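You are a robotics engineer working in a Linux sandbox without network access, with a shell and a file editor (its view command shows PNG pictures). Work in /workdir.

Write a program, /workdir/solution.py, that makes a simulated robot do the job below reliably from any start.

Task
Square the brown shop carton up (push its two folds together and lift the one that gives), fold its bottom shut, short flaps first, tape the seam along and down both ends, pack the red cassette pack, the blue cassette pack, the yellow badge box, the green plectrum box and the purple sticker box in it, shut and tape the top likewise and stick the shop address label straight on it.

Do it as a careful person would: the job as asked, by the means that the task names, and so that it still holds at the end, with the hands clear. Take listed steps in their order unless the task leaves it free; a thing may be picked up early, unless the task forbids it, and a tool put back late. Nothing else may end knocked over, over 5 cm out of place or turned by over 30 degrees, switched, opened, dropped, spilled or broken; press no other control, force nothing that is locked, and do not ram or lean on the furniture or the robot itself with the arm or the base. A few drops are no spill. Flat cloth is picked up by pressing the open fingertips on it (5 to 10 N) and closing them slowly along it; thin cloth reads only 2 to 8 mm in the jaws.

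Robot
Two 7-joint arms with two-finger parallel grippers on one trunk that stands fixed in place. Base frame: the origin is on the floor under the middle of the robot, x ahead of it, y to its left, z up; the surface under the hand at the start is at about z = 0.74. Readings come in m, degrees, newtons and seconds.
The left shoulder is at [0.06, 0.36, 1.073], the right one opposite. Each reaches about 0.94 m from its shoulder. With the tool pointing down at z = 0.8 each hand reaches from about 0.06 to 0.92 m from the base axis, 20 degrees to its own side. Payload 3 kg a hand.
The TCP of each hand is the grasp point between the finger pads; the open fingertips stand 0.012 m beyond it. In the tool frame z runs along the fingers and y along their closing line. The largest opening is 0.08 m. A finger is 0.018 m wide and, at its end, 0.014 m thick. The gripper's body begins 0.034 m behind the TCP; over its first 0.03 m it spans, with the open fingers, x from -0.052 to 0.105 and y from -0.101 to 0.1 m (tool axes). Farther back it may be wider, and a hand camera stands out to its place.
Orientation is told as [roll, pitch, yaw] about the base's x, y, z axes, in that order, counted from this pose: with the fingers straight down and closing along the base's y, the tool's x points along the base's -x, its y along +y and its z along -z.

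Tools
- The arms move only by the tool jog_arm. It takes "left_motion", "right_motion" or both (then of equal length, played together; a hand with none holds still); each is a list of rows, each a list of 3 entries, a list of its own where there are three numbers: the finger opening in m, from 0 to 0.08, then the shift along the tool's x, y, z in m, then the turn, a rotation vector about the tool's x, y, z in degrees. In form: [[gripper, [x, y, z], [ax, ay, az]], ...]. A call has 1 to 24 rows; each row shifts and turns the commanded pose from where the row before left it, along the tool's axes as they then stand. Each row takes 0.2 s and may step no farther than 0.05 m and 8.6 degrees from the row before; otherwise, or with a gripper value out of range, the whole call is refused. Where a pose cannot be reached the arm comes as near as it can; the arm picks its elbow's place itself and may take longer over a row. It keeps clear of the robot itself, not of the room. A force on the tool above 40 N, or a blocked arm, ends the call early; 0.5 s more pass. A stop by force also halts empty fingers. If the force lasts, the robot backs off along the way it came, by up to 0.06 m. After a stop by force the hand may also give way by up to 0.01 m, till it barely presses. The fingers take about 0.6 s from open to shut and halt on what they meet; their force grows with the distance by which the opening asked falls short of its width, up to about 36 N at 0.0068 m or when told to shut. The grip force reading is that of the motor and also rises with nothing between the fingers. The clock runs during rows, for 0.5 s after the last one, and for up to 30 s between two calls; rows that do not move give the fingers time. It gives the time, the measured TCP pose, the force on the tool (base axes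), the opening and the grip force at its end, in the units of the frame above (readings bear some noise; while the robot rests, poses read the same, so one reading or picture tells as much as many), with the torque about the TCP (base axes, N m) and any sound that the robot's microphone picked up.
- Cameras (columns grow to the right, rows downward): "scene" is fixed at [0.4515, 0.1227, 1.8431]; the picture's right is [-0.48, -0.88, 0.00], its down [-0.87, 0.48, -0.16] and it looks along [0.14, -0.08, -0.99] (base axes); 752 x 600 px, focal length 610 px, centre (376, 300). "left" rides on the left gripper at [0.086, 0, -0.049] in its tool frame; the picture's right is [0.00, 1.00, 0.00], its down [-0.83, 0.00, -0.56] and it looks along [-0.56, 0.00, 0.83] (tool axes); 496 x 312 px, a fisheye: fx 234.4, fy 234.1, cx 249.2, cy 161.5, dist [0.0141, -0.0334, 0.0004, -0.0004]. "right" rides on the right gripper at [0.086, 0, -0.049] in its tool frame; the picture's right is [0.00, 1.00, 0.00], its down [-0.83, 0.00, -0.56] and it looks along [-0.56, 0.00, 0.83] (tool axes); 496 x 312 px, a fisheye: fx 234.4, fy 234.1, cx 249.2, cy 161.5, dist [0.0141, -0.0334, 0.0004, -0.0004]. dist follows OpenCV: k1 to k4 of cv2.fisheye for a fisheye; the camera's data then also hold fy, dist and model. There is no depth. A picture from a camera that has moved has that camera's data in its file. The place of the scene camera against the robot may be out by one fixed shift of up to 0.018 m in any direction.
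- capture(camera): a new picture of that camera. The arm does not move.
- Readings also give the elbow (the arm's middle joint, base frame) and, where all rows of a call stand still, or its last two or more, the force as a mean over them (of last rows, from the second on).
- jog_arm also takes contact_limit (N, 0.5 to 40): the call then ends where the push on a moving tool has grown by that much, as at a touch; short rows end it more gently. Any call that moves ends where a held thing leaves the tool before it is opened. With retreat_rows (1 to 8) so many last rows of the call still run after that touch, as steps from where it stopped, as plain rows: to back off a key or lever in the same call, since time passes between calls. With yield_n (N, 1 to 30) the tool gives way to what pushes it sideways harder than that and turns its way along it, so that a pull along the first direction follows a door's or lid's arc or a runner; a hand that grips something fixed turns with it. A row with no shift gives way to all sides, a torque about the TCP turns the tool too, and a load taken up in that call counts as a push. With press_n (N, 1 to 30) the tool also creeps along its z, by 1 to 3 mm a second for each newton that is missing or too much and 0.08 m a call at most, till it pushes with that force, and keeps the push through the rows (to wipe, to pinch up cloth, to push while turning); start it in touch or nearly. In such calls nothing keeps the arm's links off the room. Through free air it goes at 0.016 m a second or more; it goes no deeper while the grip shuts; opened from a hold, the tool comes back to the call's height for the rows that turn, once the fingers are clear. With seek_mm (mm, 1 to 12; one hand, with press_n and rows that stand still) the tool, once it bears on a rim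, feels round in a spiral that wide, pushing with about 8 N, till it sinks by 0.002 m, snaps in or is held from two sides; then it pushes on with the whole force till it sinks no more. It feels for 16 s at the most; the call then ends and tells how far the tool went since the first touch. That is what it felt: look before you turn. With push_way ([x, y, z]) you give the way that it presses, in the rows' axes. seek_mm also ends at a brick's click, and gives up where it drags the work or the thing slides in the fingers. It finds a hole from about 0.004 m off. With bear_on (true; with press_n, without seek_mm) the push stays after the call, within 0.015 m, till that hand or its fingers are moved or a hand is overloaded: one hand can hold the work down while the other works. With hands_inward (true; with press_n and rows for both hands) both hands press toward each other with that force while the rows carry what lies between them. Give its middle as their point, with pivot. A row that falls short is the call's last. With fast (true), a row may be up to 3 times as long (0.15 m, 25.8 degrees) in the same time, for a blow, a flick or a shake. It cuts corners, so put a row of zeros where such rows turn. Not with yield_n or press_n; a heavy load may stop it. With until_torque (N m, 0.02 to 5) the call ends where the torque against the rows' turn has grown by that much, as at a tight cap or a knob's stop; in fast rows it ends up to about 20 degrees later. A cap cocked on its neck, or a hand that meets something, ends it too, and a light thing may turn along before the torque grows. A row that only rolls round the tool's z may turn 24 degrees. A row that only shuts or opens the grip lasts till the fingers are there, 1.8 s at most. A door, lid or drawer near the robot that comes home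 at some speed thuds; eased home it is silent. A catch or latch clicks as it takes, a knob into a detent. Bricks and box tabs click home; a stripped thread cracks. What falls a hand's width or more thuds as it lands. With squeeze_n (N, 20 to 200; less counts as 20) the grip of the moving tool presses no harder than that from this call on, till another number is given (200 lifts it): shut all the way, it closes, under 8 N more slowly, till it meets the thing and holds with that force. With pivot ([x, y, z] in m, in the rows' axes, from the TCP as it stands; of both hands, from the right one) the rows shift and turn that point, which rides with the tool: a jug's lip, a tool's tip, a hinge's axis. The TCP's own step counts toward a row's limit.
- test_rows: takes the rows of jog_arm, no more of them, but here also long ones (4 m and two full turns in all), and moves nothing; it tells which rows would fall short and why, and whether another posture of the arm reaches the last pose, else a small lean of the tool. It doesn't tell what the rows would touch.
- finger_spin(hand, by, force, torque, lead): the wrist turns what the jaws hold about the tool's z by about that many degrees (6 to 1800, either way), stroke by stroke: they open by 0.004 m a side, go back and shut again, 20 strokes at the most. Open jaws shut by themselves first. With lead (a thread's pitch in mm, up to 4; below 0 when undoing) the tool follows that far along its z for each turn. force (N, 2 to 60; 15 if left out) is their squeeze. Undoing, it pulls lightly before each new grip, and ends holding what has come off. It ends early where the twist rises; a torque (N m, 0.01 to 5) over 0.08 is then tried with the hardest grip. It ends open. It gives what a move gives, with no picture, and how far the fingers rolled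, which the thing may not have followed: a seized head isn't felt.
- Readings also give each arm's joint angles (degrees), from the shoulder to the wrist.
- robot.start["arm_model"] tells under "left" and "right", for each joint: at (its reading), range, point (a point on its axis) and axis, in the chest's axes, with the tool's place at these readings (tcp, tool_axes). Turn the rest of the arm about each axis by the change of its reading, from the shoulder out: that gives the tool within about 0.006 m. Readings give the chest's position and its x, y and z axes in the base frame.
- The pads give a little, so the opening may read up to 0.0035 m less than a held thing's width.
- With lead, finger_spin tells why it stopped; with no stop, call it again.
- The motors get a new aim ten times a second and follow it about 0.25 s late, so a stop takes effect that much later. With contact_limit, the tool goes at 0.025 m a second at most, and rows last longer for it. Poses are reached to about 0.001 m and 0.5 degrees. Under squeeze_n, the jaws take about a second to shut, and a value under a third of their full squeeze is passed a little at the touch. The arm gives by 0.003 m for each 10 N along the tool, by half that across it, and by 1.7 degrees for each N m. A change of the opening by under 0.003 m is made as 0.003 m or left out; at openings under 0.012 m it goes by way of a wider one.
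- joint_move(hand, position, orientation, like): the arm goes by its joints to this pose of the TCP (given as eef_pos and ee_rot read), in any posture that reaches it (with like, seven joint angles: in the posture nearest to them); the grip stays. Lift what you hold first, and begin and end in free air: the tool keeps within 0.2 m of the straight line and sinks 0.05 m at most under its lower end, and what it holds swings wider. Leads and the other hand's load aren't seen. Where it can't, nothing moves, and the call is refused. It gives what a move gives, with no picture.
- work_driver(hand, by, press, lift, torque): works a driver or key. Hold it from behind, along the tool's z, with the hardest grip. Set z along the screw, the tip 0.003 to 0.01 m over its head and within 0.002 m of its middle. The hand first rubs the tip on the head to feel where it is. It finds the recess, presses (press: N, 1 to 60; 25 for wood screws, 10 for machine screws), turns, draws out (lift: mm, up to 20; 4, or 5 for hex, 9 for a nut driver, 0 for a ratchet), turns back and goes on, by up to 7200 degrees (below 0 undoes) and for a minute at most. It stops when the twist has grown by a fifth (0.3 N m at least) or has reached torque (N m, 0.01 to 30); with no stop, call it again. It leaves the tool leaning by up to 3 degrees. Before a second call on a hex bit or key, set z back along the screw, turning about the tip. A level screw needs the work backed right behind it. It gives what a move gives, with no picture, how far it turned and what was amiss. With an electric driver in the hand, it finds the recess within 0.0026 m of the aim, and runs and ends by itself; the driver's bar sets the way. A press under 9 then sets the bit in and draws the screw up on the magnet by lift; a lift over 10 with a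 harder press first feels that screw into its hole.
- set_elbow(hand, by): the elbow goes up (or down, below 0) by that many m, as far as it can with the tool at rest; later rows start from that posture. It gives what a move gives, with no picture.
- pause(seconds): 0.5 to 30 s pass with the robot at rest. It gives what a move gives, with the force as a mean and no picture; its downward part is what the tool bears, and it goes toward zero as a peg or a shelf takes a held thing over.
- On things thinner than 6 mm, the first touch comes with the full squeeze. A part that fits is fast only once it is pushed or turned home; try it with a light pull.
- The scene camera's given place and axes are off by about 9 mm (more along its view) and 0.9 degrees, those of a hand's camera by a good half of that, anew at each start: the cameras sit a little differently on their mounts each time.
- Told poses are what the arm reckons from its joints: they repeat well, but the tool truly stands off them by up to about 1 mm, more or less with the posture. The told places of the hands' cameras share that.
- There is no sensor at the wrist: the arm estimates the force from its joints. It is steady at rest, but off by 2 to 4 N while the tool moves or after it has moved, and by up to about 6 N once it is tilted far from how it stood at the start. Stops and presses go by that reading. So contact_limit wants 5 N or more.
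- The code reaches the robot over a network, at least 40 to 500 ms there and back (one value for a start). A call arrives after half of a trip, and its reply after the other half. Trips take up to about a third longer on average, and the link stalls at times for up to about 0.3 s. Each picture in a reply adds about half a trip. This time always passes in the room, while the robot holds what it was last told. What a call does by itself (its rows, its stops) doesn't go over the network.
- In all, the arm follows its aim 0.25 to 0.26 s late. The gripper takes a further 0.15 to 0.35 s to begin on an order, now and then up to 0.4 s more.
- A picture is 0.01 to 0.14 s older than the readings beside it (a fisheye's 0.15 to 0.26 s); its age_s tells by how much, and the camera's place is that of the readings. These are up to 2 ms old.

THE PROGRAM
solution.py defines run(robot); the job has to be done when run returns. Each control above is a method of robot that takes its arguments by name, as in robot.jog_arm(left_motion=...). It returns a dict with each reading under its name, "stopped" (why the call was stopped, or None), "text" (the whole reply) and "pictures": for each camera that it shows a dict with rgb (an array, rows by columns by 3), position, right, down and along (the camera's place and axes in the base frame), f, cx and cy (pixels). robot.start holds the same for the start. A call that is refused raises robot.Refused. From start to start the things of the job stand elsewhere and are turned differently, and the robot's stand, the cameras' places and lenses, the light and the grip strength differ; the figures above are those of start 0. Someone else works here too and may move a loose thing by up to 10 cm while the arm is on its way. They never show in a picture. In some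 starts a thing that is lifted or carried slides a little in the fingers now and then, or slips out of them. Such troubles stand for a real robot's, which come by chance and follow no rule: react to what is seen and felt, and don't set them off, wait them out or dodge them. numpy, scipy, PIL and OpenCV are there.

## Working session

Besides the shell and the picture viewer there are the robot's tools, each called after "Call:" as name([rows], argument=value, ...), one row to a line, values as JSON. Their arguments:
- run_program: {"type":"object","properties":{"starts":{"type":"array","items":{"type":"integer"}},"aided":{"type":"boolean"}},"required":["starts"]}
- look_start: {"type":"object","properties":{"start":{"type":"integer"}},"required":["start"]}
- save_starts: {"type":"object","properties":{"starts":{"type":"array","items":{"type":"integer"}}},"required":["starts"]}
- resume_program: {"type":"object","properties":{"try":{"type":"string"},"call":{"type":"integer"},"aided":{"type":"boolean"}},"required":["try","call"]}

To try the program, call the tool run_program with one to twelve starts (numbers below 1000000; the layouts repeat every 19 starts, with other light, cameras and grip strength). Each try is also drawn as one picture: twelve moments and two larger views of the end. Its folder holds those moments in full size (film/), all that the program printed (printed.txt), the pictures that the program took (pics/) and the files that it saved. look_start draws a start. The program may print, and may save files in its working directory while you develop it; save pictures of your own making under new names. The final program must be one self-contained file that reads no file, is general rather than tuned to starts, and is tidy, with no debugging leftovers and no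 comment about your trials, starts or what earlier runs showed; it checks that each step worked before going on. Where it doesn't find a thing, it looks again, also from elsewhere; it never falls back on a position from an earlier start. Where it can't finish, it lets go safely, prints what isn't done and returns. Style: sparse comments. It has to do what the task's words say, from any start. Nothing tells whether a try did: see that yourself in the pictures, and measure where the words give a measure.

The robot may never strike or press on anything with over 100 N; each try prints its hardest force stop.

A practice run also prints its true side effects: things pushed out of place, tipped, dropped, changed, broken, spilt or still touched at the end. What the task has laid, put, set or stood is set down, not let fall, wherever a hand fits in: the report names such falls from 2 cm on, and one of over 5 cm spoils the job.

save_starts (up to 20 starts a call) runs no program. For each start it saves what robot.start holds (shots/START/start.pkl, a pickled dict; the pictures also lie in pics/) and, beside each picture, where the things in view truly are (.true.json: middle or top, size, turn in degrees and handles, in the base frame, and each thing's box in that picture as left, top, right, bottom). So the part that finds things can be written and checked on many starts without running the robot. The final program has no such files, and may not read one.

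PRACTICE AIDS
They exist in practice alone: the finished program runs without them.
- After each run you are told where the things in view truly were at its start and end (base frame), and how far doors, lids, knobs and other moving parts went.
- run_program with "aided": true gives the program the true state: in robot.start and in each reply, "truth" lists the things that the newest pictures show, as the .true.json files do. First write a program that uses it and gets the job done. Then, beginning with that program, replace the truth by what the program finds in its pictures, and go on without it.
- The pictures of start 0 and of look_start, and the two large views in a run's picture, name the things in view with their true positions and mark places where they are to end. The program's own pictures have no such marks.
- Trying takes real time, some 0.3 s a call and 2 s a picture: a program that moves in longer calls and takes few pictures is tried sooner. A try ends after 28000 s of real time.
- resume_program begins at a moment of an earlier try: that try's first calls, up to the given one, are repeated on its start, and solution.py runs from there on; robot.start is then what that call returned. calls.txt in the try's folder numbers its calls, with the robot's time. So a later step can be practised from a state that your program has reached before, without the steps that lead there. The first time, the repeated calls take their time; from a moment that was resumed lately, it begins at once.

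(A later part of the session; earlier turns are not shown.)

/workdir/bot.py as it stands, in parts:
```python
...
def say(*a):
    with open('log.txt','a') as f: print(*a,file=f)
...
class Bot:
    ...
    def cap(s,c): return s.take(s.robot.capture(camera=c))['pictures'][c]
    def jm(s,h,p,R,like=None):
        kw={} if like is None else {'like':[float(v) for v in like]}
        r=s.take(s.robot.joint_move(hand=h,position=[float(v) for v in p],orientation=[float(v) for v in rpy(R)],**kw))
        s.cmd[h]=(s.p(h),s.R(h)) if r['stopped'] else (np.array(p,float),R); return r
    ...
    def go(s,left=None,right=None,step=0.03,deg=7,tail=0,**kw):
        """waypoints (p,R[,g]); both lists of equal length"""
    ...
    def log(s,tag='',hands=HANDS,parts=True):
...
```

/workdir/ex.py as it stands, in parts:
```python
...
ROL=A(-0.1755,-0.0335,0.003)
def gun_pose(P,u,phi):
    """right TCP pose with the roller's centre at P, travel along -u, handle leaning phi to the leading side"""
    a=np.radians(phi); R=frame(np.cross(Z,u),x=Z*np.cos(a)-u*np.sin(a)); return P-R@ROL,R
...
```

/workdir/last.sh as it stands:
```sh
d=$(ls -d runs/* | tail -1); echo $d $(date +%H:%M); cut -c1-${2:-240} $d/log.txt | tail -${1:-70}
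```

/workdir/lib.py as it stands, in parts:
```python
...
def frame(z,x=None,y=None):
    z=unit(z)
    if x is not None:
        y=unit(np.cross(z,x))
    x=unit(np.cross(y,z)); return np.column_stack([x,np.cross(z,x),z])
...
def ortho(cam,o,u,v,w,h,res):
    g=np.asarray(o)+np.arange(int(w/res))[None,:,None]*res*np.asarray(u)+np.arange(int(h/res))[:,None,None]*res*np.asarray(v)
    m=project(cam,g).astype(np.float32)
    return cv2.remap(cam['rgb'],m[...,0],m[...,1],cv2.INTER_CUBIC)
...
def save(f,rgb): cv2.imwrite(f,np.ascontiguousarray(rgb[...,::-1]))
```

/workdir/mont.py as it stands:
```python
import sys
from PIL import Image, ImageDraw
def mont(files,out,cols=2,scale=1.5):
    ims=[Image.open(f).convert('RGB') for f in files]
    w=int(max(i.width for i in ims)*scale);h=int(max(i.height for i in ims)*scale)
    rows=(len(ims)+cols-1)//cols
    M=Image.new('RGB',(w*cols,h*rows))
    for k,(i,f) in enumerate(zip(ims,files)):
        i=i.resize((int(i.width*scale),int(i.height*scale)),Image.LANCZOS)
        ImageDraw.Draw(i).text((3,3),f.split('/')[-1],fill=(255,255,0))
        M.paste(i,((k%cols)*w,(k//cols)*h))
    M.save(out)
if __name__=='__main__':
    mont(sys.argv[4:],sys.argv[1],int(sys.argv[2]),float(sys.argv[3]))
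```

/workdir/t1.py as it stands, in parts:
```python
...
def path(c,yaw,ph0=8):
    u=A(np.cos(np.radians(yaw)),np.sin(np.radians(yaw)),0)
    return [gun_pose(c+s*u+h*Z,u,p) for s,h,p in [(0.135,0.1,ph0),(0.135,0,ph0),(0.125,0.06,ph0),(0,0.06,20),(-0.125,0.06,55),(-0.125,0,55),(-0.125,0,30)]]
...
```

View /workdir/start0/pics/000_scene.png

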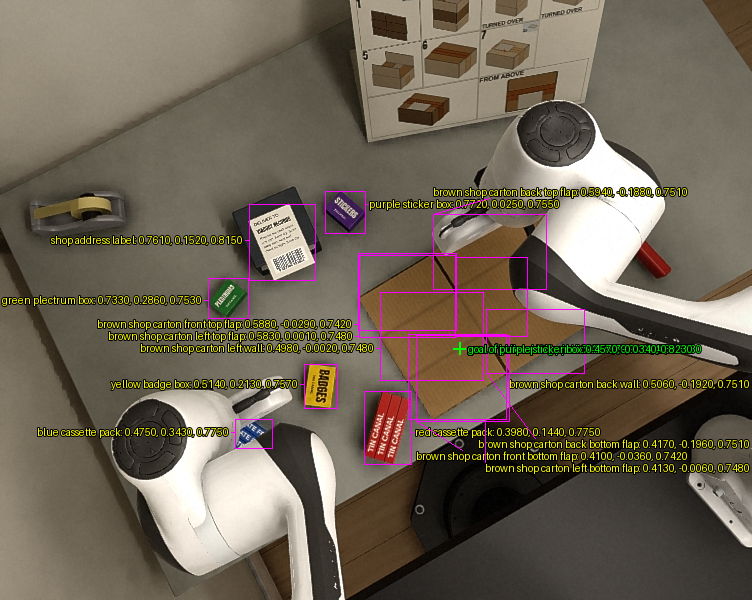

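```bash
cd /workdir; tail -25 runs/041_start17/calls.txt | cut -c1-160; cat runs/041_start17/log.txt | cut -c1-200; ls runs/041_start17 runs/041_start17/pics; python3 lay.py
```

```text
108 182.0 s jog_arm
109 184.9 s jog_arm
110 188.3 s jog_arm
111 188.4 s capture
112 193.5 s joint_move
113 195.1 s jog_arm
114 200.3 s jog_arm
115 204.3 s jog_arm
116 207.3 s jog_arm
117 210.5 s jog_arm
118 213.1 s jog_arm
119 216.3 s jog_arm
120 219.3 s jog_arm
121 221.1 s jog_arm
122 223.9 s jog_arm
123 225.9 s jog_arm
124 227.8 s jog_arm
125 229.8 s jog_arm
126 231.6 s jog_arm
127 233.4 s jog_arm
128 236.6 s jog_arm
129 239.8 s jog_arm
130 243.8 s jog_arm
131 248.8 s jog_arm
132 248.9 s capture
200.3 top |L 455,-4,933 F-1,1,21 w28 |R 459,-131,1109 F2,-2,4 w22 heard: rip, rip
    [0.377, -0.08, 0.869] -87.0 [-0.11, -0.48, 0.59]
204.3 left away |L 486,343,1200 F-1,-2,2 w69 |R 459,-131,1109 F1,-2,5 w22
    [0.377, -0.08, 0.869] -87.0 [0.14, -0.32, 0.63]
207.3 s0.0 |L 487,343,1200 F1,-1,2 w69 |R 454,-33,1104 F3,-2,5 w22 heard: rip
    [0.377, -0.08, 0.869] -87.0 [-0.35, -0.55, 0.64]
210.5 s-0.05 |L 487,343,1200 F-1,-1,1 w69 |R 449,72,1077 F3,-3,1 w22 heard: rip, rip
    [0.377, -0.08, 0.869] -87.0 [-0.38, -0.7, 0.7]
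213.1 s-0.1 |L 487,343,1200 F-1,-2,2 w69 |R 445,146,1058 F2,-1,1 w22 heard: rip, rip
    [0.377, -0.08, 0.869] -87.0 [-0.53, -0.49, 0.34]
219.3 over |L 461,-138,939 F0,-1,2 w69 |R 445,146,1057 F2,-1,2 w22
    [0.377, -0.08, 0.869] -87.0 [-0.5, -0.48, 0.44]
[34.6, 25.2, 18.2, 105.3, -9.7, 51.4, -29.5] [0.2149, 0.2222, 1.3249] [36.6, 17.0, 33.0, 124.4, -114.4, 80.5, -96.7]
221.1 hold |L 462,-138,931 F-2,3,14 w69 |R 445,146,1057 F3,-1,1 w22
    [0.378, -0.08, 0.869] -87.0 [-0.47, -0.53, 0.51]
223.9 corner |L 463,-138,931 F-1,2,13 w69 |R 443,169,1048 F1,1,-0 w22
    [0.378, -0.081, 0.869] -86.0 [0.34, -0.3, 0.69]
225.9 h0.025 |L 462,-139,931 F0,1,14 w69 |R 443,168,1021 F3,2,-2 w22 heard: rip
    [0.378, -0.082, 0.869] -86.0 [0.36, -0.35, 0.54]
227.8 h0.0 |L 462,-139,931 F-1,0,13 w69 |R 444,168,996 F3,2,-4 w22
    [0.378, -0.082, 0.869] -86.0 [0.51, -0.47, 0.59]
229.8 ph48 |L 462,-139,931 F-1,0,13 w69 |R 445,152,1011 F2,0,-5 w22
    [0.378, -0.082, 0.869] -86.0 [0.18, -0.58, 0.43]
231.6 ph42 |L 462,-139,931 F-1,0,13 w69 |R 445,137,1022 F3,0,-3 w22 heard: snap
    [0.378, -0.082, 0.869] -86.0 [0.35, -0.49, 0.39]
233.4 off |L 462,-139,931 F-0,-0,12 w69 |R 442,194,1007 F3,-2,-4 w22
    [0.378, -0.082, 0.869] -86.0 [0.15, -0.68, 0.62]
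239.8 parked |L 487,344,1200 F-0,-1,1 w69 |R 442,194,1007 F2,-3,-4 w22
    [0.377, -0.081, 0.869] -86.0 [0.18, -0.51, 0.59]
243.8 back |L 487,344,1200 F-0,-0,2 w69 |R 461,-149,1165 F4,-1,-4 w22
    [0.377, -0.081, 0.869] -86.0 [0.09, -0.52, 0.38]
runs/041_start17:
calls.txt
film
film.png
log.txt
pics
printed.txt
solution.py

runs/041_start17/pics:
145_scene.json
145_scene.png
170_left.json
170_left.png
```

View /workdir/v/a.png

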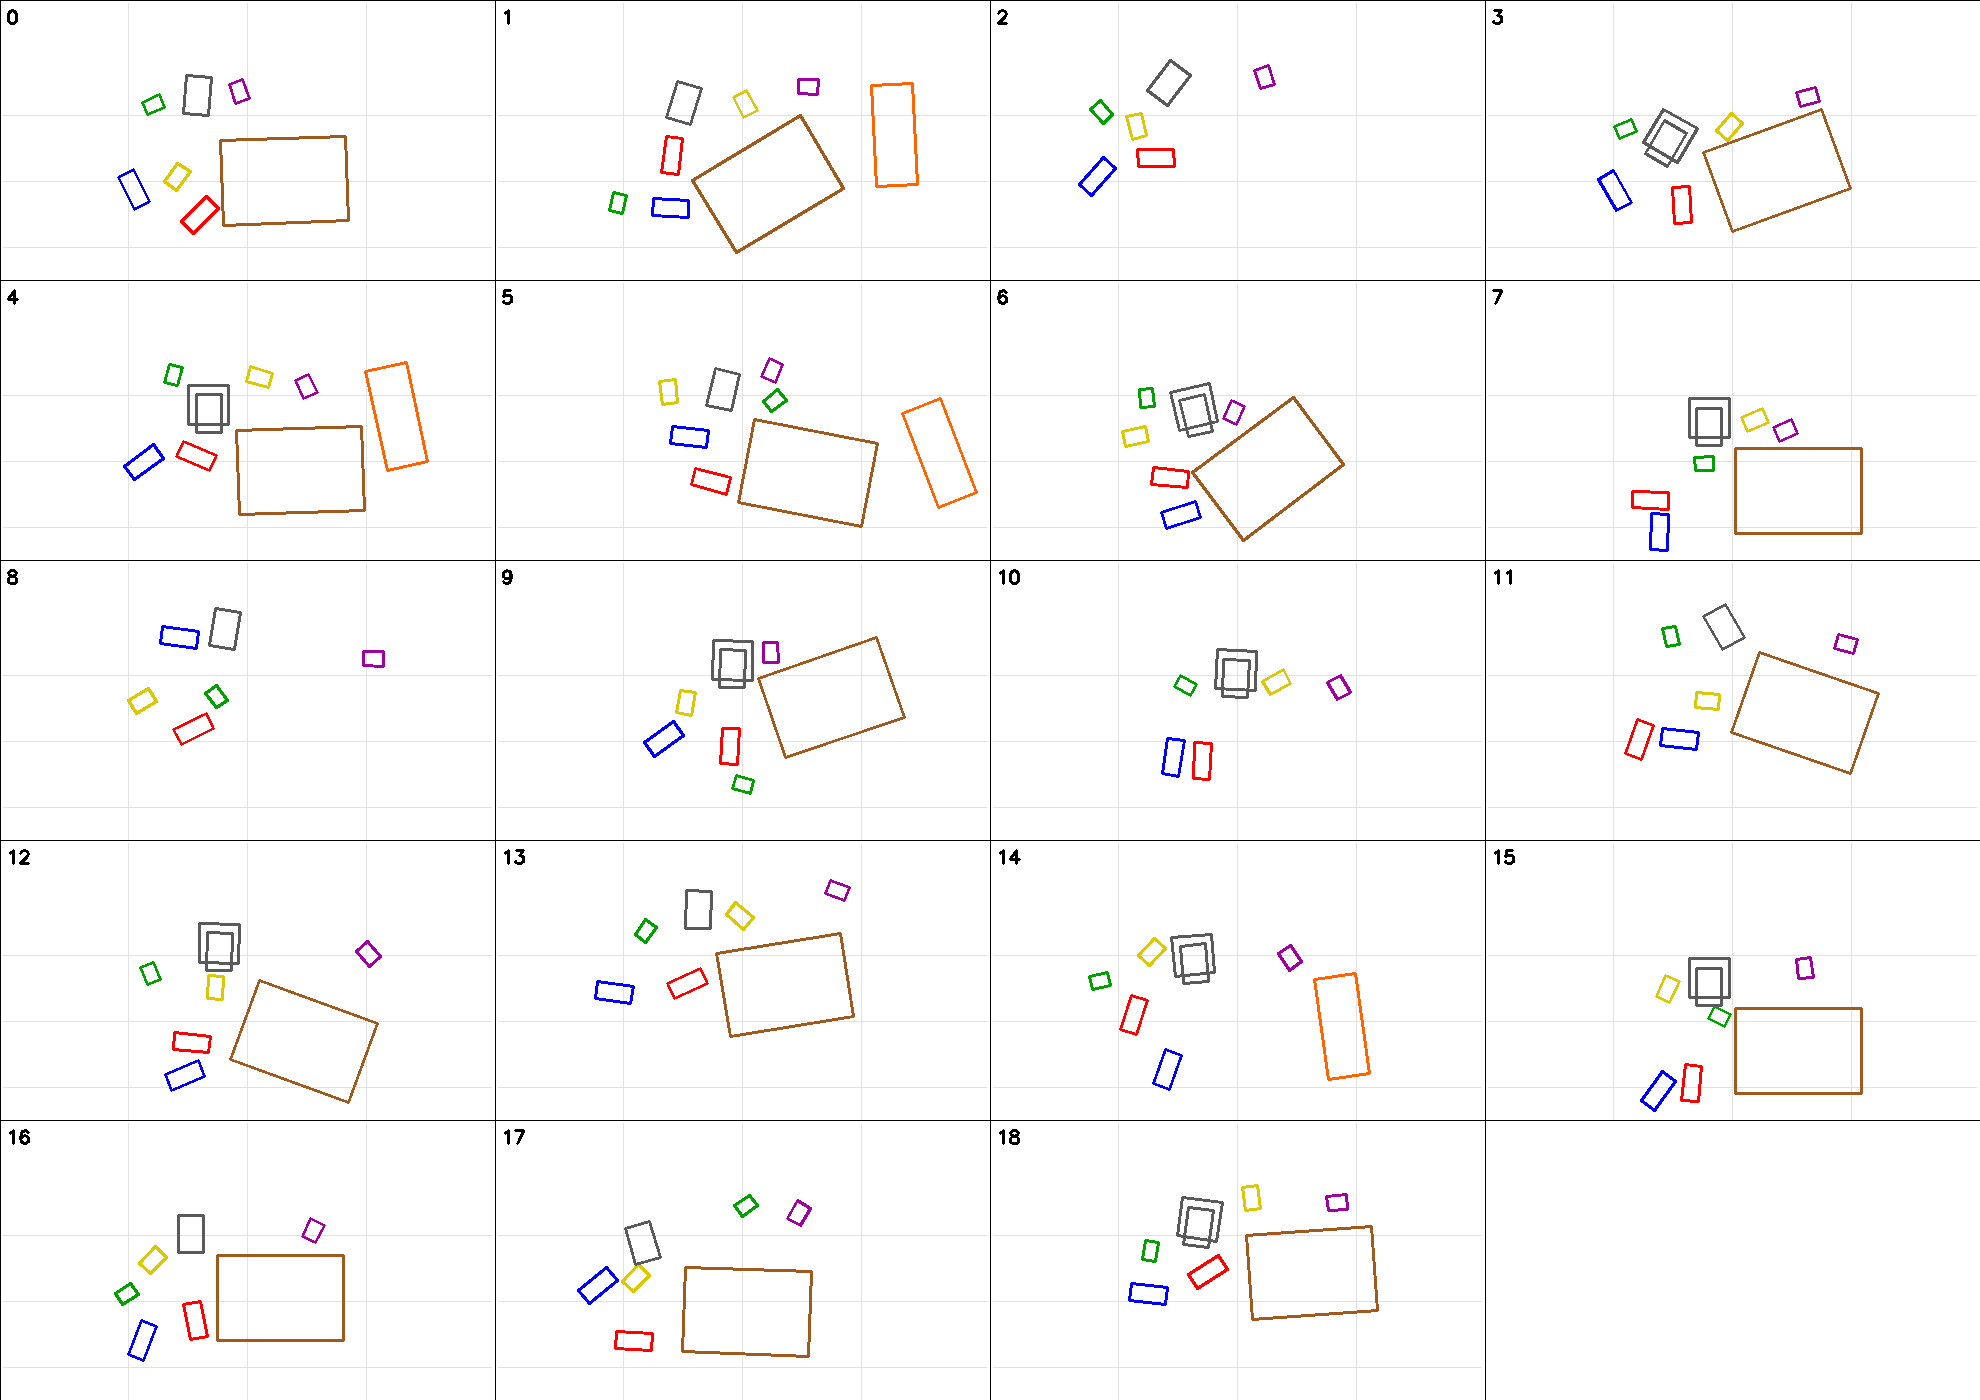

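```bash
cd /workdir; cat > solution.py <<'E'
import sys; sys.path.insert(0,'/workdir')
from ex import *
def run(robot):
    b=Bot(robot); b.g['right']=0.0; b.cmd['left']=(b.cmd['left'][0]-0.007*Z,b.cmd['left'][1])
    st=lambda t:(b.log(t,parts=False),say('   ',b.r['right_force'],b.r['right_wrist_torque']))
    c=A(0.459,-0.076,0.869); a=np.radians(-87); u=A(np.cos(a),np.sin(a),0); v=np.cross(Z,u)
    G=lambda s,h,phi:gun_pose(c+s*u+h*Z,u,phi)
    p,R=b.cmd['right']; P=p+R@ROL; c=P+0.1*u-0.06*Z; say(c)
    RV=frame(-Z,x=-u); park=c-0.42*u+0.33*Z+0.05*v;top=c+0.063*Z+0.06*u
    b.go(right=[G(-0.113+r*np.cos(a),0.051+r*np.sin(a),55) for a,r in zip(np.radians([90,120,150,180]),[0.009,0.009,0.008,0.007])],step=0.004,tail=2); st('corner')
    for h in [0.035,0.02,0.005,-0.01,-0.025]:
        b.go(right=G(-0.1195,h,55),step=0.01,tail=2); st(f'h{h}')
    for ph in [48,42,38,34,30,26]:
        b.go(right=G(-0.123,-0.025,ph),step=0.005,deg=3,tail=2); st(f'ph{ph}')
        if 'snap' in b.r['text']: break
    b.go(right=G(-0.16,0.0,50),step=0.01); st('off')
    b.go(left=[(top+0.27*Z+0.03*v,RV),(park,RV)]); st('parked')
    b.go(right=[G(-0.16,0.12,45),G(0.1,0.12,20)]); st('back')
    b.go(left=[(c-0.22*u+0.02*Z+0.12*v,frame(u-0.9*v-0.1*Z,x=Z))]); cam=b.cap('left')
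    im=ortho(cam,c-0.113*u+0.1*v+0.08*Z,-v,-Z,0.2,0.2,0.0004)
    for h in range(0,12): cv2.line(im,(0,int((0.029+h*0.01)/0.0004)),(20,int((0.029+h*0.01)/0.0004)),(255,255,0))
    save('/workdir/v/a.png',im)
E
```

```text
(no output)
```

Call:
resume_program(try="041_start17", call=121, aided=true)

```text
start 17: the program ran to its end; ended at 260 s after 18 calls; force stops 0; side effects: shop gun is still touched; picture: runs/042_start17/film.png
truly, at the start (base frame, m): brown shop carton middle [0.472, 0.066, 0.742], turned -92.0 degrees; red cassette pack middle [0.381, 0.33, 0.775], turned -93.0 degrees; brown shop carton inside top [0.43, 0.068, 0.823], turned -92.0 degrees; blue cassette pack middle [0.549, 0.438, 0.775], turned 129.0 degrees; yellow badge box middle [0.57, 0.323, 0.757], turned 136.0 degrees; green plectrum box middle [0.79, -0.01, 0.753], turned 125.0 degrees; purple sticker box middle [0.768, -0.171, 0.755], turned -30.0 degrees; shop address label middle [0.677, 0.302, 0.815], turned -74.0 degrees; brown shop carton back top flap middle [0.555, -0.097, 0.751], turned to 0.0 degrees (shut 90.0, open 0.0); brown shop carton back wall middle [0.466, -0.094, 0.751], turned to 178.0 degrees (shut 90.0, open 0.0); brown shop carton right top flap middle [0.55, -0.127, 0.745], turned to -0.0 degrees (shut 90.0, open 0.0); brown shop carton right wall middle [0.465, -0.124, 0.745], turned to 2.0 degrees (shut 90.0, open 0.0); brown shop carton front top flap middle [0.561, 0.063, 0.742], turned to 0.0 degrees (shut 90.0, open 0.0); brown shop carton left top flap middle [0.558, 0.093, 0.748], turned to 0.0 degrees (shut 90.0, open 0.0); brown shop carton left wall middle [0.473, 0.096, 0.748], turned to 2.0 degrees (shut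 90.0, open 0.0); brown shop carton back bottom flap middle [0.377, -0.09, 0.751], turned to 0.0 degrees (shut 90.0, open 0.0)
truly, at the end (base frame, m): brown shop carton middle [0.377, -0.083, 0.869], turned -86.0 degrees; red cassette pack middle [0.381, 0.33, 0.775], turned -93.0 degrees; brown shop carton inside top [0.458, -0.078, 0.911], turned -86.0 degrees; blue cassette pack middle [0.549, 0.438, 0.775], turned 129.0 degrees; yellow badge box middle [0.57, 0.323, 0.757], turned 136.0 degrees; green plectrum box middle [0.79, -0.01, 0.753], turned 125.0 degrees; purple sticker box middle [0.768, -0.171, 0.755], turned -30.0 degrees; red tape gun middle [0.462, -0.177, 1.137], turned -92.0 degrees; brown shop carton left wall middle [0.451, 0.031, 0.869], turned to 87.9 degrees (shut 90.0, open 0.0); brown shop carton left top flap middle [0.451, 0.031, 0.784], turned to -0.0 degrees (shut 90.0, open 0.0); brown shop carton left bottom flap middle [0.452, -0.01, 0.913], turned to 90.0 degrees (shut 90.0, open 0.0); brown shop carton back wall middle [0.54, -0.078, 0.869], turned to 92.1 degrees (shut 90.0, open 0.0); brown shop carton back bottom flap middle [0.5, -0.081, 0.917], turned to 90.3 degrees (shut 90.0, open 0.0); label feeder middle [0.702, 0.31, 0.777], turned -74.0 degrees; brown shop carton back top flap middle [0.539, -0.078, 0.78], turned to 1.4 degrees (shut 90.0, open 0.0); brown shop carton right bottom flap middle [0.465, -0.151, 0.913], turned to 90.0 degrees (shut 90.0, open 0.0)
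truly, parts that move: brown shop carton back top flap turns from 90 (shut) to 0 (open) degrees: 0 at the start, 0 to 1.4 on the way, 1.4 at the end; brown shop carton back wall turns from 90 (shut) to 0 (open) degrees: 178 at the start, 92.1 to 178 on the way, 92.1 at the end; brown shop carton right top flap turns from 90 (shut) to 0 (open) degrees: -0 at the start, -0 to -0 on the way, 0 at the end; brown shop carton right wall turns from 90 (shut) to 0 (open) degrees: 2 at the start, 2 to 87.9 on the way, 87.9 at the end; brown shop carton front top flap turns from 90 (shut) to 0 (open) degrees: 0 at the start, 0 to 0 on the way, 0 at the end; brown shop carton left top flap turns from 90 (shut) to 0 (open) degrees: 0 at the start, 0 to 0 on the way, -0 at the end; brown shop carton left wall turns from 90 (shut) to 0 (open) degrees: 2 at the start, 2 to 87.9 on the way, 87.9 at the end; brown shop carton back bottom flap turns from 90 (shut) to 0 (open) degrees: 0 at the start, 0 to 90.3 on the way, 90.3 at the end
```

```bash
cd /workdir; ./last.sh
```

```text
runs/042_start17 23:54
[ 0.45982472 -0.07887637  0.87018748]
223.7 corner |L 462,-138,931 F-1,2,13 w69 |R 444,167,1050 F2,1,0 w22
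    [2.0, 0.9, 0.1] [0.16, -0.24, 0.6]
225.1 h0.035 |L 463,-139,931 F-0,0,13 w69 |R 444,166,1033 F2,2,-2 w22 heard: rip
    [2.5, 1.7, -2.5] [0.45, -0.32, 0.51]
226.8 h0.02 |L 463,-139,931 F-1,1,14 w69 |R 444,166,1018 F3,2,-2 w22
    [2.8, 1.6, -2.2] [0.64, -0.43, 0.52]
228.2 h0.005 |L 463,-139,931 F-1,1,14 w69 |R 444,166,1003 F3,1,-3 w22
    [2.6, 1.1, -2.9] [0.71, -0.43, 0.73]
230.0 h-0.01 |L 463,-139,931 F-1,-0,13 w69 |R 444,166,988 F3,2,-3 w22
    [2.8, 2.0, -2.9] [0.6, -0.53, 0.54]
231.4 h-0.025 |L 463,-139,931 F-1,-0,12 w69 |R 444,166,973 F3,2,-3 w22
    [3.1, 1.5, -2.7] [0.4, -0.35, 0.48]
233.2 ph48 |L 463,-139,931 F-1,-0,13 w69 |R 445,152,988 F3,-2,-3 w22
    [3.4, -2.3, -3.1] [0.01, -0.44, 0.5]
235.0 ph42 |L 462,-139,931 F-0,-2,13 w69 |R 445,139,999 F3,2,-2 w22
    [3.2, 1.6, -2.2] [0.33, -0.63, 0.62]
236.6 ph38 |L 462,-140,931 F-0,-4,12 w69 |R 445,130,1008 F3,7,1 w22
    [2.9, 7.4, 1.1] [0.61, -0.54, 0.37]
238.2 ph34 |L 461,-141,931 F-1,-6,12 w69 |R 446,120,1015 F4,11,7 w23
    [3.5, 11.1, 7.1] [0.59, -0.22, 0.57]
239.8 ph30 |L 461,-141,931 F-2,-8,11 w69 |R 445,110,1022 F3,14,12 w23
    [2.9, 14.2, 12.2] [0.32, -0.64, 0.57]
241.4 ph26 |L 461,-141,931 F-1,-8,11 w69 |R 446,100,1029 F1,17,18 w24
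    [1.2, 16.8, 17.6] [0.47, -0.37, 0.58]
244.2 off |L 462,-141,931 F-1,-5,12 w69 |R 443,194,1009 F3,-1,-3 w24
    [2.7, -0.7, -2.7] [0.02, -0.5, 0.37]
250.6 parked |L 490,342,1200 F0,-1,1 w69 |R 443,194,1010 F3,-0,-4 w24
    [2.9, -0.5, -3.6] [0.02, -0.64, 0.22]
254.6 back |L 491,342,1201 F0,1,1 w69 |R 461,-151,1165 F3,-1,-4 w23 heard: snap
    [2.6, -1.3, -4.3] [0.11, -0.68, 0.59]
```

View /workdir/v/a.png

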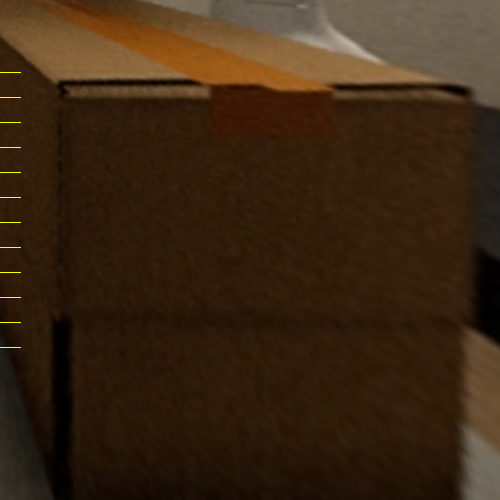

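```bash
cd /workdir; cat > solution.py <<'E'
import sys; sys.path.insert(0,'/workdir')
from ex import *
def run(robot):
    b=Bot(robot); b.g['right']=0.0; b.cmd['left']=(b.cmd['left'][0]-0.007*Z,b.cmd['left'][1])
    st=lambda t:(b.log(t,parts=False),say('   ',b.r['right_force'],b.r['right_wrist_torque'],b.r['right_joint angles']))
    c=A(0.459,-0.076,0.869); a=np.radians(-87); u=A(np.cos(a),np.sin(a),0); v=np.cross(Z,u)
    G=lambda s,h,phi:gun_pose(c+s*u+h*Z,u,phi)
    p,R=b.cmd['right']; P=p+R@ROL; c=P+0.1*u-0.06*Z; say(c)
    RV=frame(-Z,x=-u); park=c-0.42*u+0.33*Z+0.05*v;top=c+0.063*Z+0.06*u
    b.go(right=[G(-0.113+r*np.cos(a),0.051+r*np.sin(a),ph) for a,r,ph in zip(np.radians([90,120,150,180]),[0.009,0.009,0.008,0.007],[58,62,66,70])],step=0.004,tail=2); st('corner')
    for h in [0.035,0.02,0.005,-0.005]:
        b.go(right=G(-0.120,h,70),step=0.01,tail=2); st(f'h{h}')
    for ph in [62,55,48,42,38,34]:
        b.go(right=G(-0.121,-0.005,ph),step=0.005,deg=3,tail=2); st(f'ph{ph}')
        if 'snap' in b.r['text']: break
    b.go(right=G(-0.16,0.0,50),step=0.01); st('off')
    b.go(left=[(top+0.27*Z+0.03*v,RV),(park,RV)]); st('parked')
    b.go(right=[G(-0.16,0.12,45),G(0.1,0.12,20)]); st('back')
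    b.go(left=[(c-0.22*u+0.02*Z+0.12*v,frame(u-0.9*v-0.1*Z,x=Z))]); cam=b.cap('left')
    im=ortho(cam,c-0.113*u+0.1*v+0.08*Z,-v,-Z,0.2,0.2,0.0004)
    for h in range(0,12): cv2.line(im,(0,int((0.029+h*0.01)/0.0004)),(20,int((0.029+h*0.01)/0.0004)),(255,255,0))
    save('/workdir/v/a.png',im)
E
```

```text
(no output)
```

Call:
resume_program(try="041_start17", call=121, aided=true)

```text
start 17: the program ran to its end; ended at 257 s after 15 calls; force stops 0; side effects: shop gun is still touched; picture: runs/043_start17/film.png
truly, at the start (base frame, m): brown shop carton middle [0.472, 0.066, 0.742], turned -92.0 degrees; red cassette pack middle [0.381, 0.33, 0.775], turned -93.0 degrees; brown shop carton inside top [0.43, 0.068, 0.823], turned -92.0 degrees; blue cassette pack middle [0.549, 0.438, 0.775], turned 129.0 degrees; yellow badge box middle [0.57, 0.323, 0.757], turned 136.0 degrees; green plectrum box middle [0.79, -0.01, 0.753], turned 125.0 degrees; purple sticker box middle [0.768, -0.171, 0.755], turned -30.0 degrees; shop address label middle [0.677, 0.302, 0.815], turned -74.0 degrees; brown shop carton back top flap middle [0.555, -0.097, 0.751], turned to 0.0 degrees (shut 90.0, open 0.0); brown shop carton back wall middle [0.466, -0.094, 0.751], turned to 178.0 degrees (shut 90.0, open 0.0); brown shop carton right top flap middle [0.55, -0.127, 0.745], turned to -0.0 degrees (shut 90.0, open 0.0); brown shop carton right wall middle [0.465, -0.124, 0.745], turned to 2.0 degrees (shut 90.0, open 0.0); brown shop carton front top flap middle [0.561, 0.063, 0.742], turned to 0.0 degrees (shut 90.0, open 0.0); brown shop carton left top flap middle [0.558, 0.093, 0.748], turned to 0.0 degrees (shut 90.0, open 0.0);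 brown shop carton left wall middle [0.473, 0.096, 0.748], turned to 2.0 degrees (shut 90.0, open 0.0); brown shop carton back bottom flap middle [0.377, -0.09, 0.751], turned to 0.0 degrees (shut 90.0, open 0.0)
truly, at the end (base frame, m): brown shop carton middle [0.377, -0.082, 0.869], turned -86.0 degrees; red cassette pack middle [0.381, 0.33, 0.775], turned -93.0 degrees; brown shop carton inside top [0.459, -0.077, 0.911], turned -86.0 degrees; blue cassette pack middle [0.549, 0.438, 0.775], turned 129.0 degrees; yellow badge box middle [0.57, 0.323, 0.757], turned 136.0 degrees; green plectrum box middle [0.79, -0.01, 0.753], turned 125.0 degrees; purple sticker box middle [0.768, -0.171, 0.755], turned -30.0 degrees; red tape gun middle [0.463, -0.179, 1.137], turned -87.0 degrees; brown shop carton left wall middle [0.452, 0.032, 0.869], turned to 87.8 degrees (shut 90.0, open 0.0); brown shop carton left top flap middle [0.452, 0.032, 0.784], turned to -0.0 degrees (shut 90.0, open 0.0); brown shop carton left bottom flap middle [0.453, -0.009, 0.913], turned to 90.0 degrees (shut 90.0, open 0.0); brown shop carton back wall middle [0.541, -0.078, 0.869], turned to 92.2 degrees (shut 90.0, open 0.0); brown shop carton back bottom flap middle [0.5, -0.08, 0.917], turned to 90.2 degrees (shut 90.0, open 0.0); label feeder middle [0.702, 0.31, 0.777], turned -74.0 degrees; brown shop carton right bottom flap middle [0.465, -0.151, 0.913], turned to 90.0 degrees (shut 90.0, open 0.0); brown shop carton back top flap middle [0.54, -0.078, 0.78], turned to 1.6 degrees (shut 90.0, open 0.0)
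truly, parts that move: brown shop carton back top flap turns from 90 (shut) to 0 (open) degrees: 0 at the start, 0 to 1.6 on the way, 1.6 at the end; brown shop carton back wall turns from 90 (shut) to 0 (open) degrees: 178 at the start, 92.2 to 178 on the way, 92.2 at the end; brown shop carton right top flap turns from 90 (shut) to 0 (open) degrees: -0 at the start, -0 to -0 on the way, 0 at the end; brown shop carton right wall turns from 90 (shut) to 0 (open) degrees: 2 at the start, 2 to 87.8 on the way, 87.8 at the end; brown shop carton front top flap turns from 90 (shut) to 0 (open) degrees: 0 at the start, 0 to 0 on the way, 0 at the end; brown shop carton left top flap turns from 90 (shut) to 0 (open) degrees: 0 at the start, 0 to 0 on the way, -0 at the end; brown shop carton left wall turns from 90 (shut) to 0 (open) degrees: 2 at the start, 2 to 87.8 on the way, 87.8 at the end; brown shop carton back bottom flap turns from 90 (shut) to 0 (open) degrees: 0 at the start, 0 to 90.3 on the way, 90.2 at the end
```

```bash
cd /workdir; ./last.sh
```

```text
runs/043_start17 23:57
[ 0.45982472 -0.07887637  0.87018748]
226.3 corner |L 462,-138,931 F-0,1,13 w69 |R 442,196,1014 F3,2,3 w22
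    [2.7, 2.5, 2.7] [-0.27, -0.12, 0.49] [56.8, 26.3, 14.8, 114.4, -111.8, 80.4, -109.0]
227.7 h0.035 |L 462,-140,931 F-0,-3,14 w69 |R 442,196,996 F3,4,-3 w22 heard: rip
    [2.7, 3.8, -3.2] [0.39, -0.46, 0.49] [60.7, 28.0, 10.6, 114.0, -111.3, 79.8, -105.8]
229.1 h0.02 |L 462,-140,931 F-1,-3,14 w69 |R 442,196,982 F2,3,-4 w22 heard: rip
    [1.9, 3.2, -4.2] [0.3, -0.47, 0.51] [60.8, 29.8, 10.4, 113.5, -111.7, 80.3, -104.7]
230.5 h0.005 |L 462,-140,931 F-1,-3,15 w69 |R 442,196,967 F3,3,-4 w22
    [2.9, 3.2, -3.5] [0.42, -0.5, 0.43] [62.8, 31.4, 8.3, 113.0, -111.5, 80.2, -103.3]
231.7 h-0.005 |L 462,-140,931 F-1,-3,14 w69 |R 442,196,956 F2,2,-4 w22
    [2.2, 2.4, -3.7] [0.38, -0.44, 0.48] [63.0, 32.7, 8.2, 112.6, -111.7, 80.5, -102.5]
233.7 ph62 |L 462,-140,931 F-1,-2,15 w69 |R 443,182,977 F3,-1,-4 w22
    [2.9, -1.2, -4.3] [0.13, -0.61, 0.48] [61.8, 28.5, 8.6, 115.9, -111.5, 79.6, -95.6]
235.7 ph55 |L 462,-140,931 F-1,-3,14 w69 |R 444,167,993 F2,-1,-4 w22
    [1.5, -0.9, -3.6] [0.28, -0.47, 0.64] [60.9, 24.8, 8.7, 119.4, -112.1, 78.9, -88.4]
237.7 ph48 |L 462,-140,931 F-1,-3,15 w69 |R 445,150,1007 F2,-1,-5 w22
    [2.4, -1.2, -4.7] [0.21, -0.44, 0.61] [59.8, 21.1, 8.8, 122.7, -112.2, 77.9, -81.6]
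239.5 ph42 |L 462,-140,931 F-1,-3,15 w69 |R 445,134,1018 F3,-0,-4 w22 heard: snap
    [3.2, -0.1, -4.0] [0.14, -0.61, 0.3] [59.0, 17.9, 8.9, 125.6, -112.2, 77.2, -75.4]
241.3 off |L 462,-140,931 F-1,-3,15 w69 |R 442,194,1009 F3,-2,-5 w22
    [3.3, -2.0, -4.7] [-0.05, -0.68, 0.6] [61.2, 26.1, 9.7, 114.6, -110.5, 78.7, -87.7]
247.7 parked |L 490,342,1200 F0,-0,2 w69 |R 443,193,1009 F3,-2,-4 w22
    [3.3, -1.7, -4.2] [0.06, -0.67, 0.59] [61.2, 26.1, 9.7, 114.6, -110.6, 78.7, -87.6]
251.8 back |L 491,342,1201 F1,-1,2 w69 |R 460,-152,1164 F3,-0,-3 w22
    [3.2, -0.4, -2.9] [0.02, -0.31, 0.46] [44.5, -37.4, -7.8, 161.1, -130.2, 49.6, -63.0]
```

View /workdir/v/a.png

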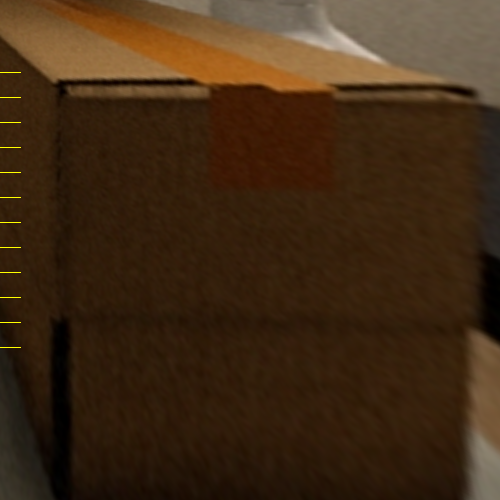

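```bash
cd /workdir; sed -i 's/\[0.035,0.02,0.005,-0.005\]/[0.035,0.02,0.005,-0.01,-0.022]/; s/G(-0.121,-0.005,ph)/G(-0.121,-0.022,ph)/; s/G(-0.120,h,70)/G(-0.119,h,75)/; s/\[58,62,66,70\]/[60,65,70,75]/' solution.py
```

```text
(no output)
```

Call:
resume_program(try="041_start17", call=121, aided=true)

```text
start 17: the program ran to its end; ended at 261 s after 16 calls; force stops 0; side effects: shop gun is still touched; picture: runs/044_start17/film.png
truly, at the start (base frame, m): brown shop carton middle [0.472, 0.066, 0.742], turned -92.0 degrees; red cassette pack middle [0.381, 0.33, 0.775], turned -93.0 degrees; brown shop carton inside top [0.43, 0.068, 0.823], turned -92.0 degrees; blue cassette pack middle [0.549, 0.438, 0.775], turned 129.0 degrees; yellow badge box middle [0.57, 0.323, 0.757], turned 136.0 degrees; green plectrum box middle [0.79, -0.01, 0.753], turned 125.0 degrees; purple sticker box middle [0.768, -0.171, 0.755], turned -30.0 degrees; shop address label middle [0.677, 0.302, 0.815], turned -74.0 degrees; brown shop carton back top flap middle [0.555, -0.097, 0.751], turned to 0.0 degrees (shut 90.0, open 0.0); brown shop carton back wall middle [0.466, -0.094, 0.751], turned to 178.0 degrees (shut 90.0, open 0.0); brown shop carton right top flap middle [0.55, -0.127, 0.745], turned to -0.0 degrees (shut 90.0, open 0.0); brown shop carton right wall middle [0.465, -0.124, 0.745], turned to 2.0 degrees (shut 90.0, open 0.0); brown shop carton front top flap middle [0.561, 0.063, 0.742], turned to 0.0 degrees (shut 90.0, open 0.0); brown shop carton left top flap middle [0.558, 0.093, 0.748], turned to 0.0 degrees (shut 90.0, open 0.0); brown shop carton left wall middle [0.473, 0.096, 0.748], turned to 2.0 degrees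 (shut 90.0, open 0.0); brown shop carton back bottom flap middle [0.377, -0.09, 0.751], turned to 0.0 degrees (shut 90.0, open 0.0)
truly, at the end (base frame, m): brown shop carton middle [0.383, -0.11, 0.869], turned -91.0 degrees; red cassette pack middle [0.381, 0.33, 0.775], turned -93.0 degrees; brown shop carton inside top [0.465, -0.112, 0.911], turned -91.0 degrees; yellow badge box middle [0.57, 0.323, 0.757], turned 136.0 degrees; green plectrum box middle [0.79, -0.01, 0.753], turned 125.0 degrees; purple sticker box middle [0.768, -0.171, 0.755], turned -30.0 degrees; red tape gun middle [0.475, -0.182, 1.144], turned -41.0 degrees; brown shop carton left wall middle [0.467, -0.003, 0.869], turned to 87.8 degrees (shut 90.0, open 0.0); brown shop carton left top flap middle [0.467, -0.003, 0.784], turned to -0.0 degrees (shut 90.0, open 0.0); brown shop carton left bottom flap middle [0.465, -0.044, 0.913], turned to 90.0 degrees (shut 90.0, open 0.0); label feeder middle [0.702, 0.31, 0.777], turned -74.0 degrees; brown shop carton front bottom flap middle [0.424, -0.111, 0.917], turned to 90.3 degrees (shut 90.0, open 0.0); brown shop carton back bottom flap middle [0.506, -0.119, 0.917], turned to 90.3 degrees (shut 90.0, open 0.0); brown shop carton right bottom flap middle [0.464, -0.186, 0.913], turned to 90.0 degrees (shut 90.0, open 0.0); brown shop carton back wall middle [0.546, -0.12, 0.869], turned to 92.2 degrees (shut 90.0, open 0.0); brown shop carton back top flap middle [0.545, -0.12, 0.78], turned to 1.5 degrees (shut 90.0, open 0.0)
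truly, parts that move: brown shop carton back top flap turns from 90 (shut) to 0 (open) degrees: 0 at the start, 0 to 1.5 on the way, 1.5 at the end; brown shop carton back wall turns from 90 (shut) to 0 (open) degrees: 178 at the start, 92.1 to 178 on the way, 92.2 at the end; brown shop carton right top flap turns from 90 (shut) to 0 (open) degrees: -0 at the start, -0 to -0 on the way, 0 at the end; brown shop carton right wall turns from 90 (shut) to 0 (open) degrees: 2 at the start, 2 to 87.9 on the way, 87.8 at the end; brown shop carton front top flap turns from 90 (shut) to 0 (open) degrees: 0 at the start, 0 to 0 on the way, 0 at the end; brown shop carton left top flap turns from 90 (shut) to 0 (open) degrees: 0 at the start, 0 to 0 on the way, -0 at the end; brown shop carton left wall turns from 90 (shut) to 0 (open) degrees: 2 at the start, 2 to 87.8 on the way, 87.8 at the end; brown shop carton back bottom flap turns from 90 (shut) to 0 (open) degrees: 0 at the start, 0 to 90.3 on the way, 90.3 at the end
```

```bash
cd /workdir; ./last.sh | grep -v '^    '
```

```text
runs/044_start17 00:00
[ 0.45982472 -0.07887637  0.87018748]
227.0 corner |L 462,-138,931 F-2,1,14 w69 |R 442,203,1000 F2,2,3 w22
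228.4 h0.035 |L 462,-140,931 F-0,-5,12 w69 |R 441,206,988 F3,10,7 w23
229.8 h0.02 |L 461,-142,931 F1,-10,11 w69 |R 440,208,973 F2,15,8 w25
231.2 h0.005 |L 462,-142,931 F1,-9,10 w69 |R 439,207,959 F-0,13,11 w26
232.6 h-0.01 |L 462,-142,931 F1,-9,11 w69 |R 440,207,944 F-1,12,12 w28
234.0 h-0.022 |L 462,-142,931 F0,-8,11 w69 |R 442,204,931 F1,3,8 w31
236.6 ph62 |L 461,-142,931 F0,-11,12 w70 |R 440,188,967 F-0,14,11 w32
238.6 ph55 |L 461,-142,931 F1,-10,12 w69 |R 441,174,984 F0,14,14 w32
240.6 ph48 |L 461,-142,931 F1,-9,10 w69 |R 441,158,1000 F0,15,18 w33
242.4 ph42 |L 461,-141,931 F0,-5,12 w69 |R 445,134,1000 F3,-1,-4 w28 heard: snap
244.2 off |L 461,-141,931 F0,-4,12 w69 |R 442,194,1009 F3,-1,-3 w28
250.6 parked |L 491,342,1201 F-0,-1,1 w69 |R 443,193,1009 F3,-1,-3 w28
255.3 back |L 490,342,1200 F0,-1,1 w69 |R 460,-151,1164 F2,-1,-4 w28
```

View /workdir/v/a.png

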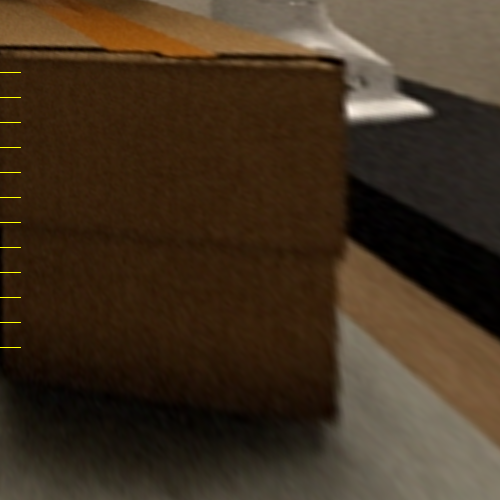

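```bash
cd /workdir; tail -3 runs/043_start17/calls.txt; cat > solution.py <<'E'
import sys; sys.path.insert(0,'/workdir')
from ex import *
def run(robot):
    b=Bot(robot); b.g['right']=0.0
    # gun home
    a=np.radians(29); s=A(np.cos(a),np.sin(a),0); l=np.cross(Z,s); c=A(0.621,-0.437,0.74)
    G=c-0.034*s-0.017*l+0.029*Z; R=frame(-Z,x=-s)
    b.jm('right',G+0.25*Z,R); say(b.r['right_joint angles'])
    b.go(right=[(G+0.02*Z,R)]); b.go(right=[(G-0.002*Z,R)],step=0.004,tail=2); b.log('down',parts=False)
    b.go(right=(G,R,0.04),tail=4); b.go(right=(G+0.2*Z,R)); b.cap('right'); say(b.T['red tape gun'])
    b.go(left=(b.cmd['left'][0]+0.2*Z,None))
    b.jm('left',A(0.5,0.3,1.05),rot(0,10,0)); b.cap('left'); say(b.T['address label'] if 'address label' in b.T else b.T.keys())
    L=A(0.677,0.302,0.815); a=np.radians(-74); x=A(np.cos(a),np.sin(a),0); f=np.cross(Z,x)
    b.go(left=(L-0.12*f+0.06*Z,frame(f-1.2*Z,x=Z))); b.cap('left')
    b.go(left=(L-0.15*f+0.02*Z,frame(f-0.3*Z,x=Z))); b.cap('left')
    b.go(left=(L-0.15*f+0.15*Z,frame(f-0.6*Z,x=Z)))
    b.go(left=(L-0.06*f-0.14*x+0.04*Z,frame(x+0.2*f-0.2*Z,x=Z))); b.cap('left')
    say([t for n,t in b.T.items() if 'label' in n])
E
```

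```text
134 251.8 s jog_arm
135 256.8 s jog_arm
136 256.9 s capture
```

Call:
resume_program(try="043_start17", call=136, aided=true)

```text
start 17: the program crashed; ended at 291 s after 15 calls; force stops 0; side effects: none; picture: runs/045_start17/film.png
truly, at the start (base frame, m): brown shop carton middle [0.472, 0.066, 0.742], turned -92.0 degrees; red cassette pack middle [0.381, 0.33, 0.775], turned -93.0 degrees; brown shop carton inside top [0.43, 0.068, 0.823], turned -92.0 degrees; blue cassette pack middle [0.549, 0.438, 0.775], turned 129.0 degrees; yellow badge box middle [0.57, 0.323, 0.757], turned 136.0 degrees; green plectrum box middle [0.79, -0.01, 0.753], turned 125.0 degrees; purple sticker box middle [0.768, -0.171, 0.755], turned -30.0 degrees; shop address label middle [0.677, 0.302, 0.815], turned -74.0 degrees; brown shop carton back top flap middle [0.555, -0.097, 0.751], turned to 0.0 degrees (shut 90.0, open 0.0); brown shop carton back wall middle [0.466, -0.094, 0.751], turned to 178.0 degrees (shut 90.0, open 0.0); brown shop carton right top flap middle [0.55, -0.127, 0.745], turned to -0.0 degrees (shut 90.0, open 0.0); brown shop carton right wall middle [0.465, -0.124, 0.745], turned to 2.0 degrees (shut 90.0, open 0.0); brown shop carton front top flap middle [0.561, 0.063, 0.742], turned to 0.0 degrees (shut 90.0, open 0.0); brown shop carton left top flap middle [0.558, 0.093, 0.748], turned to 0.0 degrees (shut 90.0, open 0.0); brown shop carton left wall middle [0.473, 0.096, 0.748], turned to 2.0 degrees (shut 90.0, open 0.0); brown shop carton back bottom flap middle [0.377, -0.09, 0.751], turned to 0.0 degrees (shut 90.0, open 0.0)
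truly, at the end (base frame, m): brown shop carton middle [0.377, -0.082, 0.869], turned -86.0 degrees; red cassette pack middle [0.381, 0.33, 0.775], turned -93.0 degrees; brown shop carton inside top [0.459, -0.077, 0.911], turned -86.0 degrees; blue cassette pack middle [0.549, 0.438, 0.775], turned 129.0 degrees; yellow badge box middle [0.57, 0.323, 0.757], turned 136.0 degrees; green plectrum box middle [0.79, -0.01, 0.753], turned 125.0 degrees; purple sticker box middle [0.768, -0.171, 0.755], turned -30.0 degrees; shop address label middle [0.677, 0.302, 0.815], turned -74.0 degrees; red tape gun middle [0.622, -0.436, 0.769], turned 29.0 degrees; label feeder middle [0.702, 0.31, 0.777], turned -74.0 degrees; brown shop carton right wall middle [0.466, -0.192, 0.869], turned to 87.8 degrees (shut 90.0, open 0.0); brown shop carton right bottom flap middle [0.465, -0.151, 0.913], turned to 90.0 degrees (shut 90.0, open 0.0); brown shop carton right top flap middle [0.466, -0.192, 0.784], turned to 0.0 degrees (shut 90.0, open 0.0); brown shop carton back bottom flap middle [0.5, -0.08, 0.917], turned to 90.2 degrees (shut 90.0, open 0.0); brown shop carton back wall middle [0.541, -0.078, 0.869], turned to 92.2 degrees (shut 90.0, open 0.0); brown shop carton front bottom flap middle [0.418, -0.079, 0.917], turned to 90.2 degrees (shut 90.0, open 0.0)
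truly, parts that move: brown shop carton back top flap turns from 90 (shut) to 0 (open) degrees: 0 at the start, 0 to 1.6 on the way, 1.6 at the end; brown shop carton back wall turns from 90 (shut) to 0 (open) degrees: 178 at the start, 92.2 to 178 on the way, 92.2 at the end; brown shop carton right top flap turns from 90 (shut) to 0 (open) degrees: -0 at the start, -0 to -0 on the way, 0 at the end; brown shop carton right wall turns from 90 (shut) to 0 (open) degrees: 2 at the start, 2 to 87.8 on the way, 87.8 at the end; brown shop carton front top flap turns from 90 (shut) to 0 (open) degrees: 0 at the start, 0 to 0 on the way, 0 at the end; brown shop carton left top flap turns from 90 (shut) to 0 (open) degrees: 0 at the start, 0 to 0 on the way, -0 at the end; brown shop carton left wall turns from 90 (shut) to 0 (open) degrees: 2 at the start, 2 to 87.8 on the way, 87.8 at the end; brown shop carton back bottom flap turns from 90 (shut) to 0 (open) degrees: 0 at the start, 0 to 90.3 on the way, 90.2 at the end
Traceback (most recent call last):
  File "solution.py", line 17, in run
    b.go(left=(L-0.06*f-0.14*x+0.04*Z,frame(x+0.2*f-0.2*Z,x=Z))); b.cap('left')
    ~~~~^^^^^^^^^^^^^^^^^^^^^^^^^^^^^^^^^^^^^^^^^^^^^^^^^^^^^^^^
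  File "/workdir/bot.py", line 58, in go
    if 'contact_limit' not in kw and s.strict: s.log('abort'); raise Abort()
                                                               ^^^^^^^^^^^^^
bot.Abort
```

```bash
cd /workdir; ./last.sh 30 900; d=$(ls -d runs/* | tail -1); python3 mont.py v/a.png 2 1.8 $(ls $d/pics/*_left.png | tail -4)
```

```text
runs/045_start17 00:03
[91.1, -57.7, -84.3, 117.2, -58.9, 80.6, -1.9]
267.2 down |L 568,147,889 F-5,-0,0 w69 |R 600,-468,770 F-2,1,4 w22
{'name': 'red tape gun', 'centre': [0.622, -0.436, 0.769], 'size': [0.307, 0.125, 0.058], 'yaw': 29.0, 'tilt': 0, 'foot_top_z': [0.74, 0.798], 'handles': [[0.549, -0.497, 0.769]]}
dict_keys(['carton', 'red cassette pack', 'inside', 'blue cassette pack', 'yellow badge box', 'green plectrum box', 'purple sticker box', 'shop address label', 'red tape gun', 'left wall', 'left top flap', 'left bottom flap', 'back wall', 'back bottom flap', 'label feeder', 'right bottom flap', 'back top flap', 'front bottom flap', 'right wall', 'right top flap'])
   STOP stopped in row 4 (left hand): the arm was blocked (forearm on something outside); the commanded pose is now th
290.5 abort |L 545,300,937 F-2,-0,4 w69 |R 600,-468,969 F-1,-1,-2 w40 | BB90 BT2 BW92 FB90 RB90 RT0 RW88 the left forearm leant on something, up to 164 N hardest press of base, trunk or arm so far: 114 N
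```

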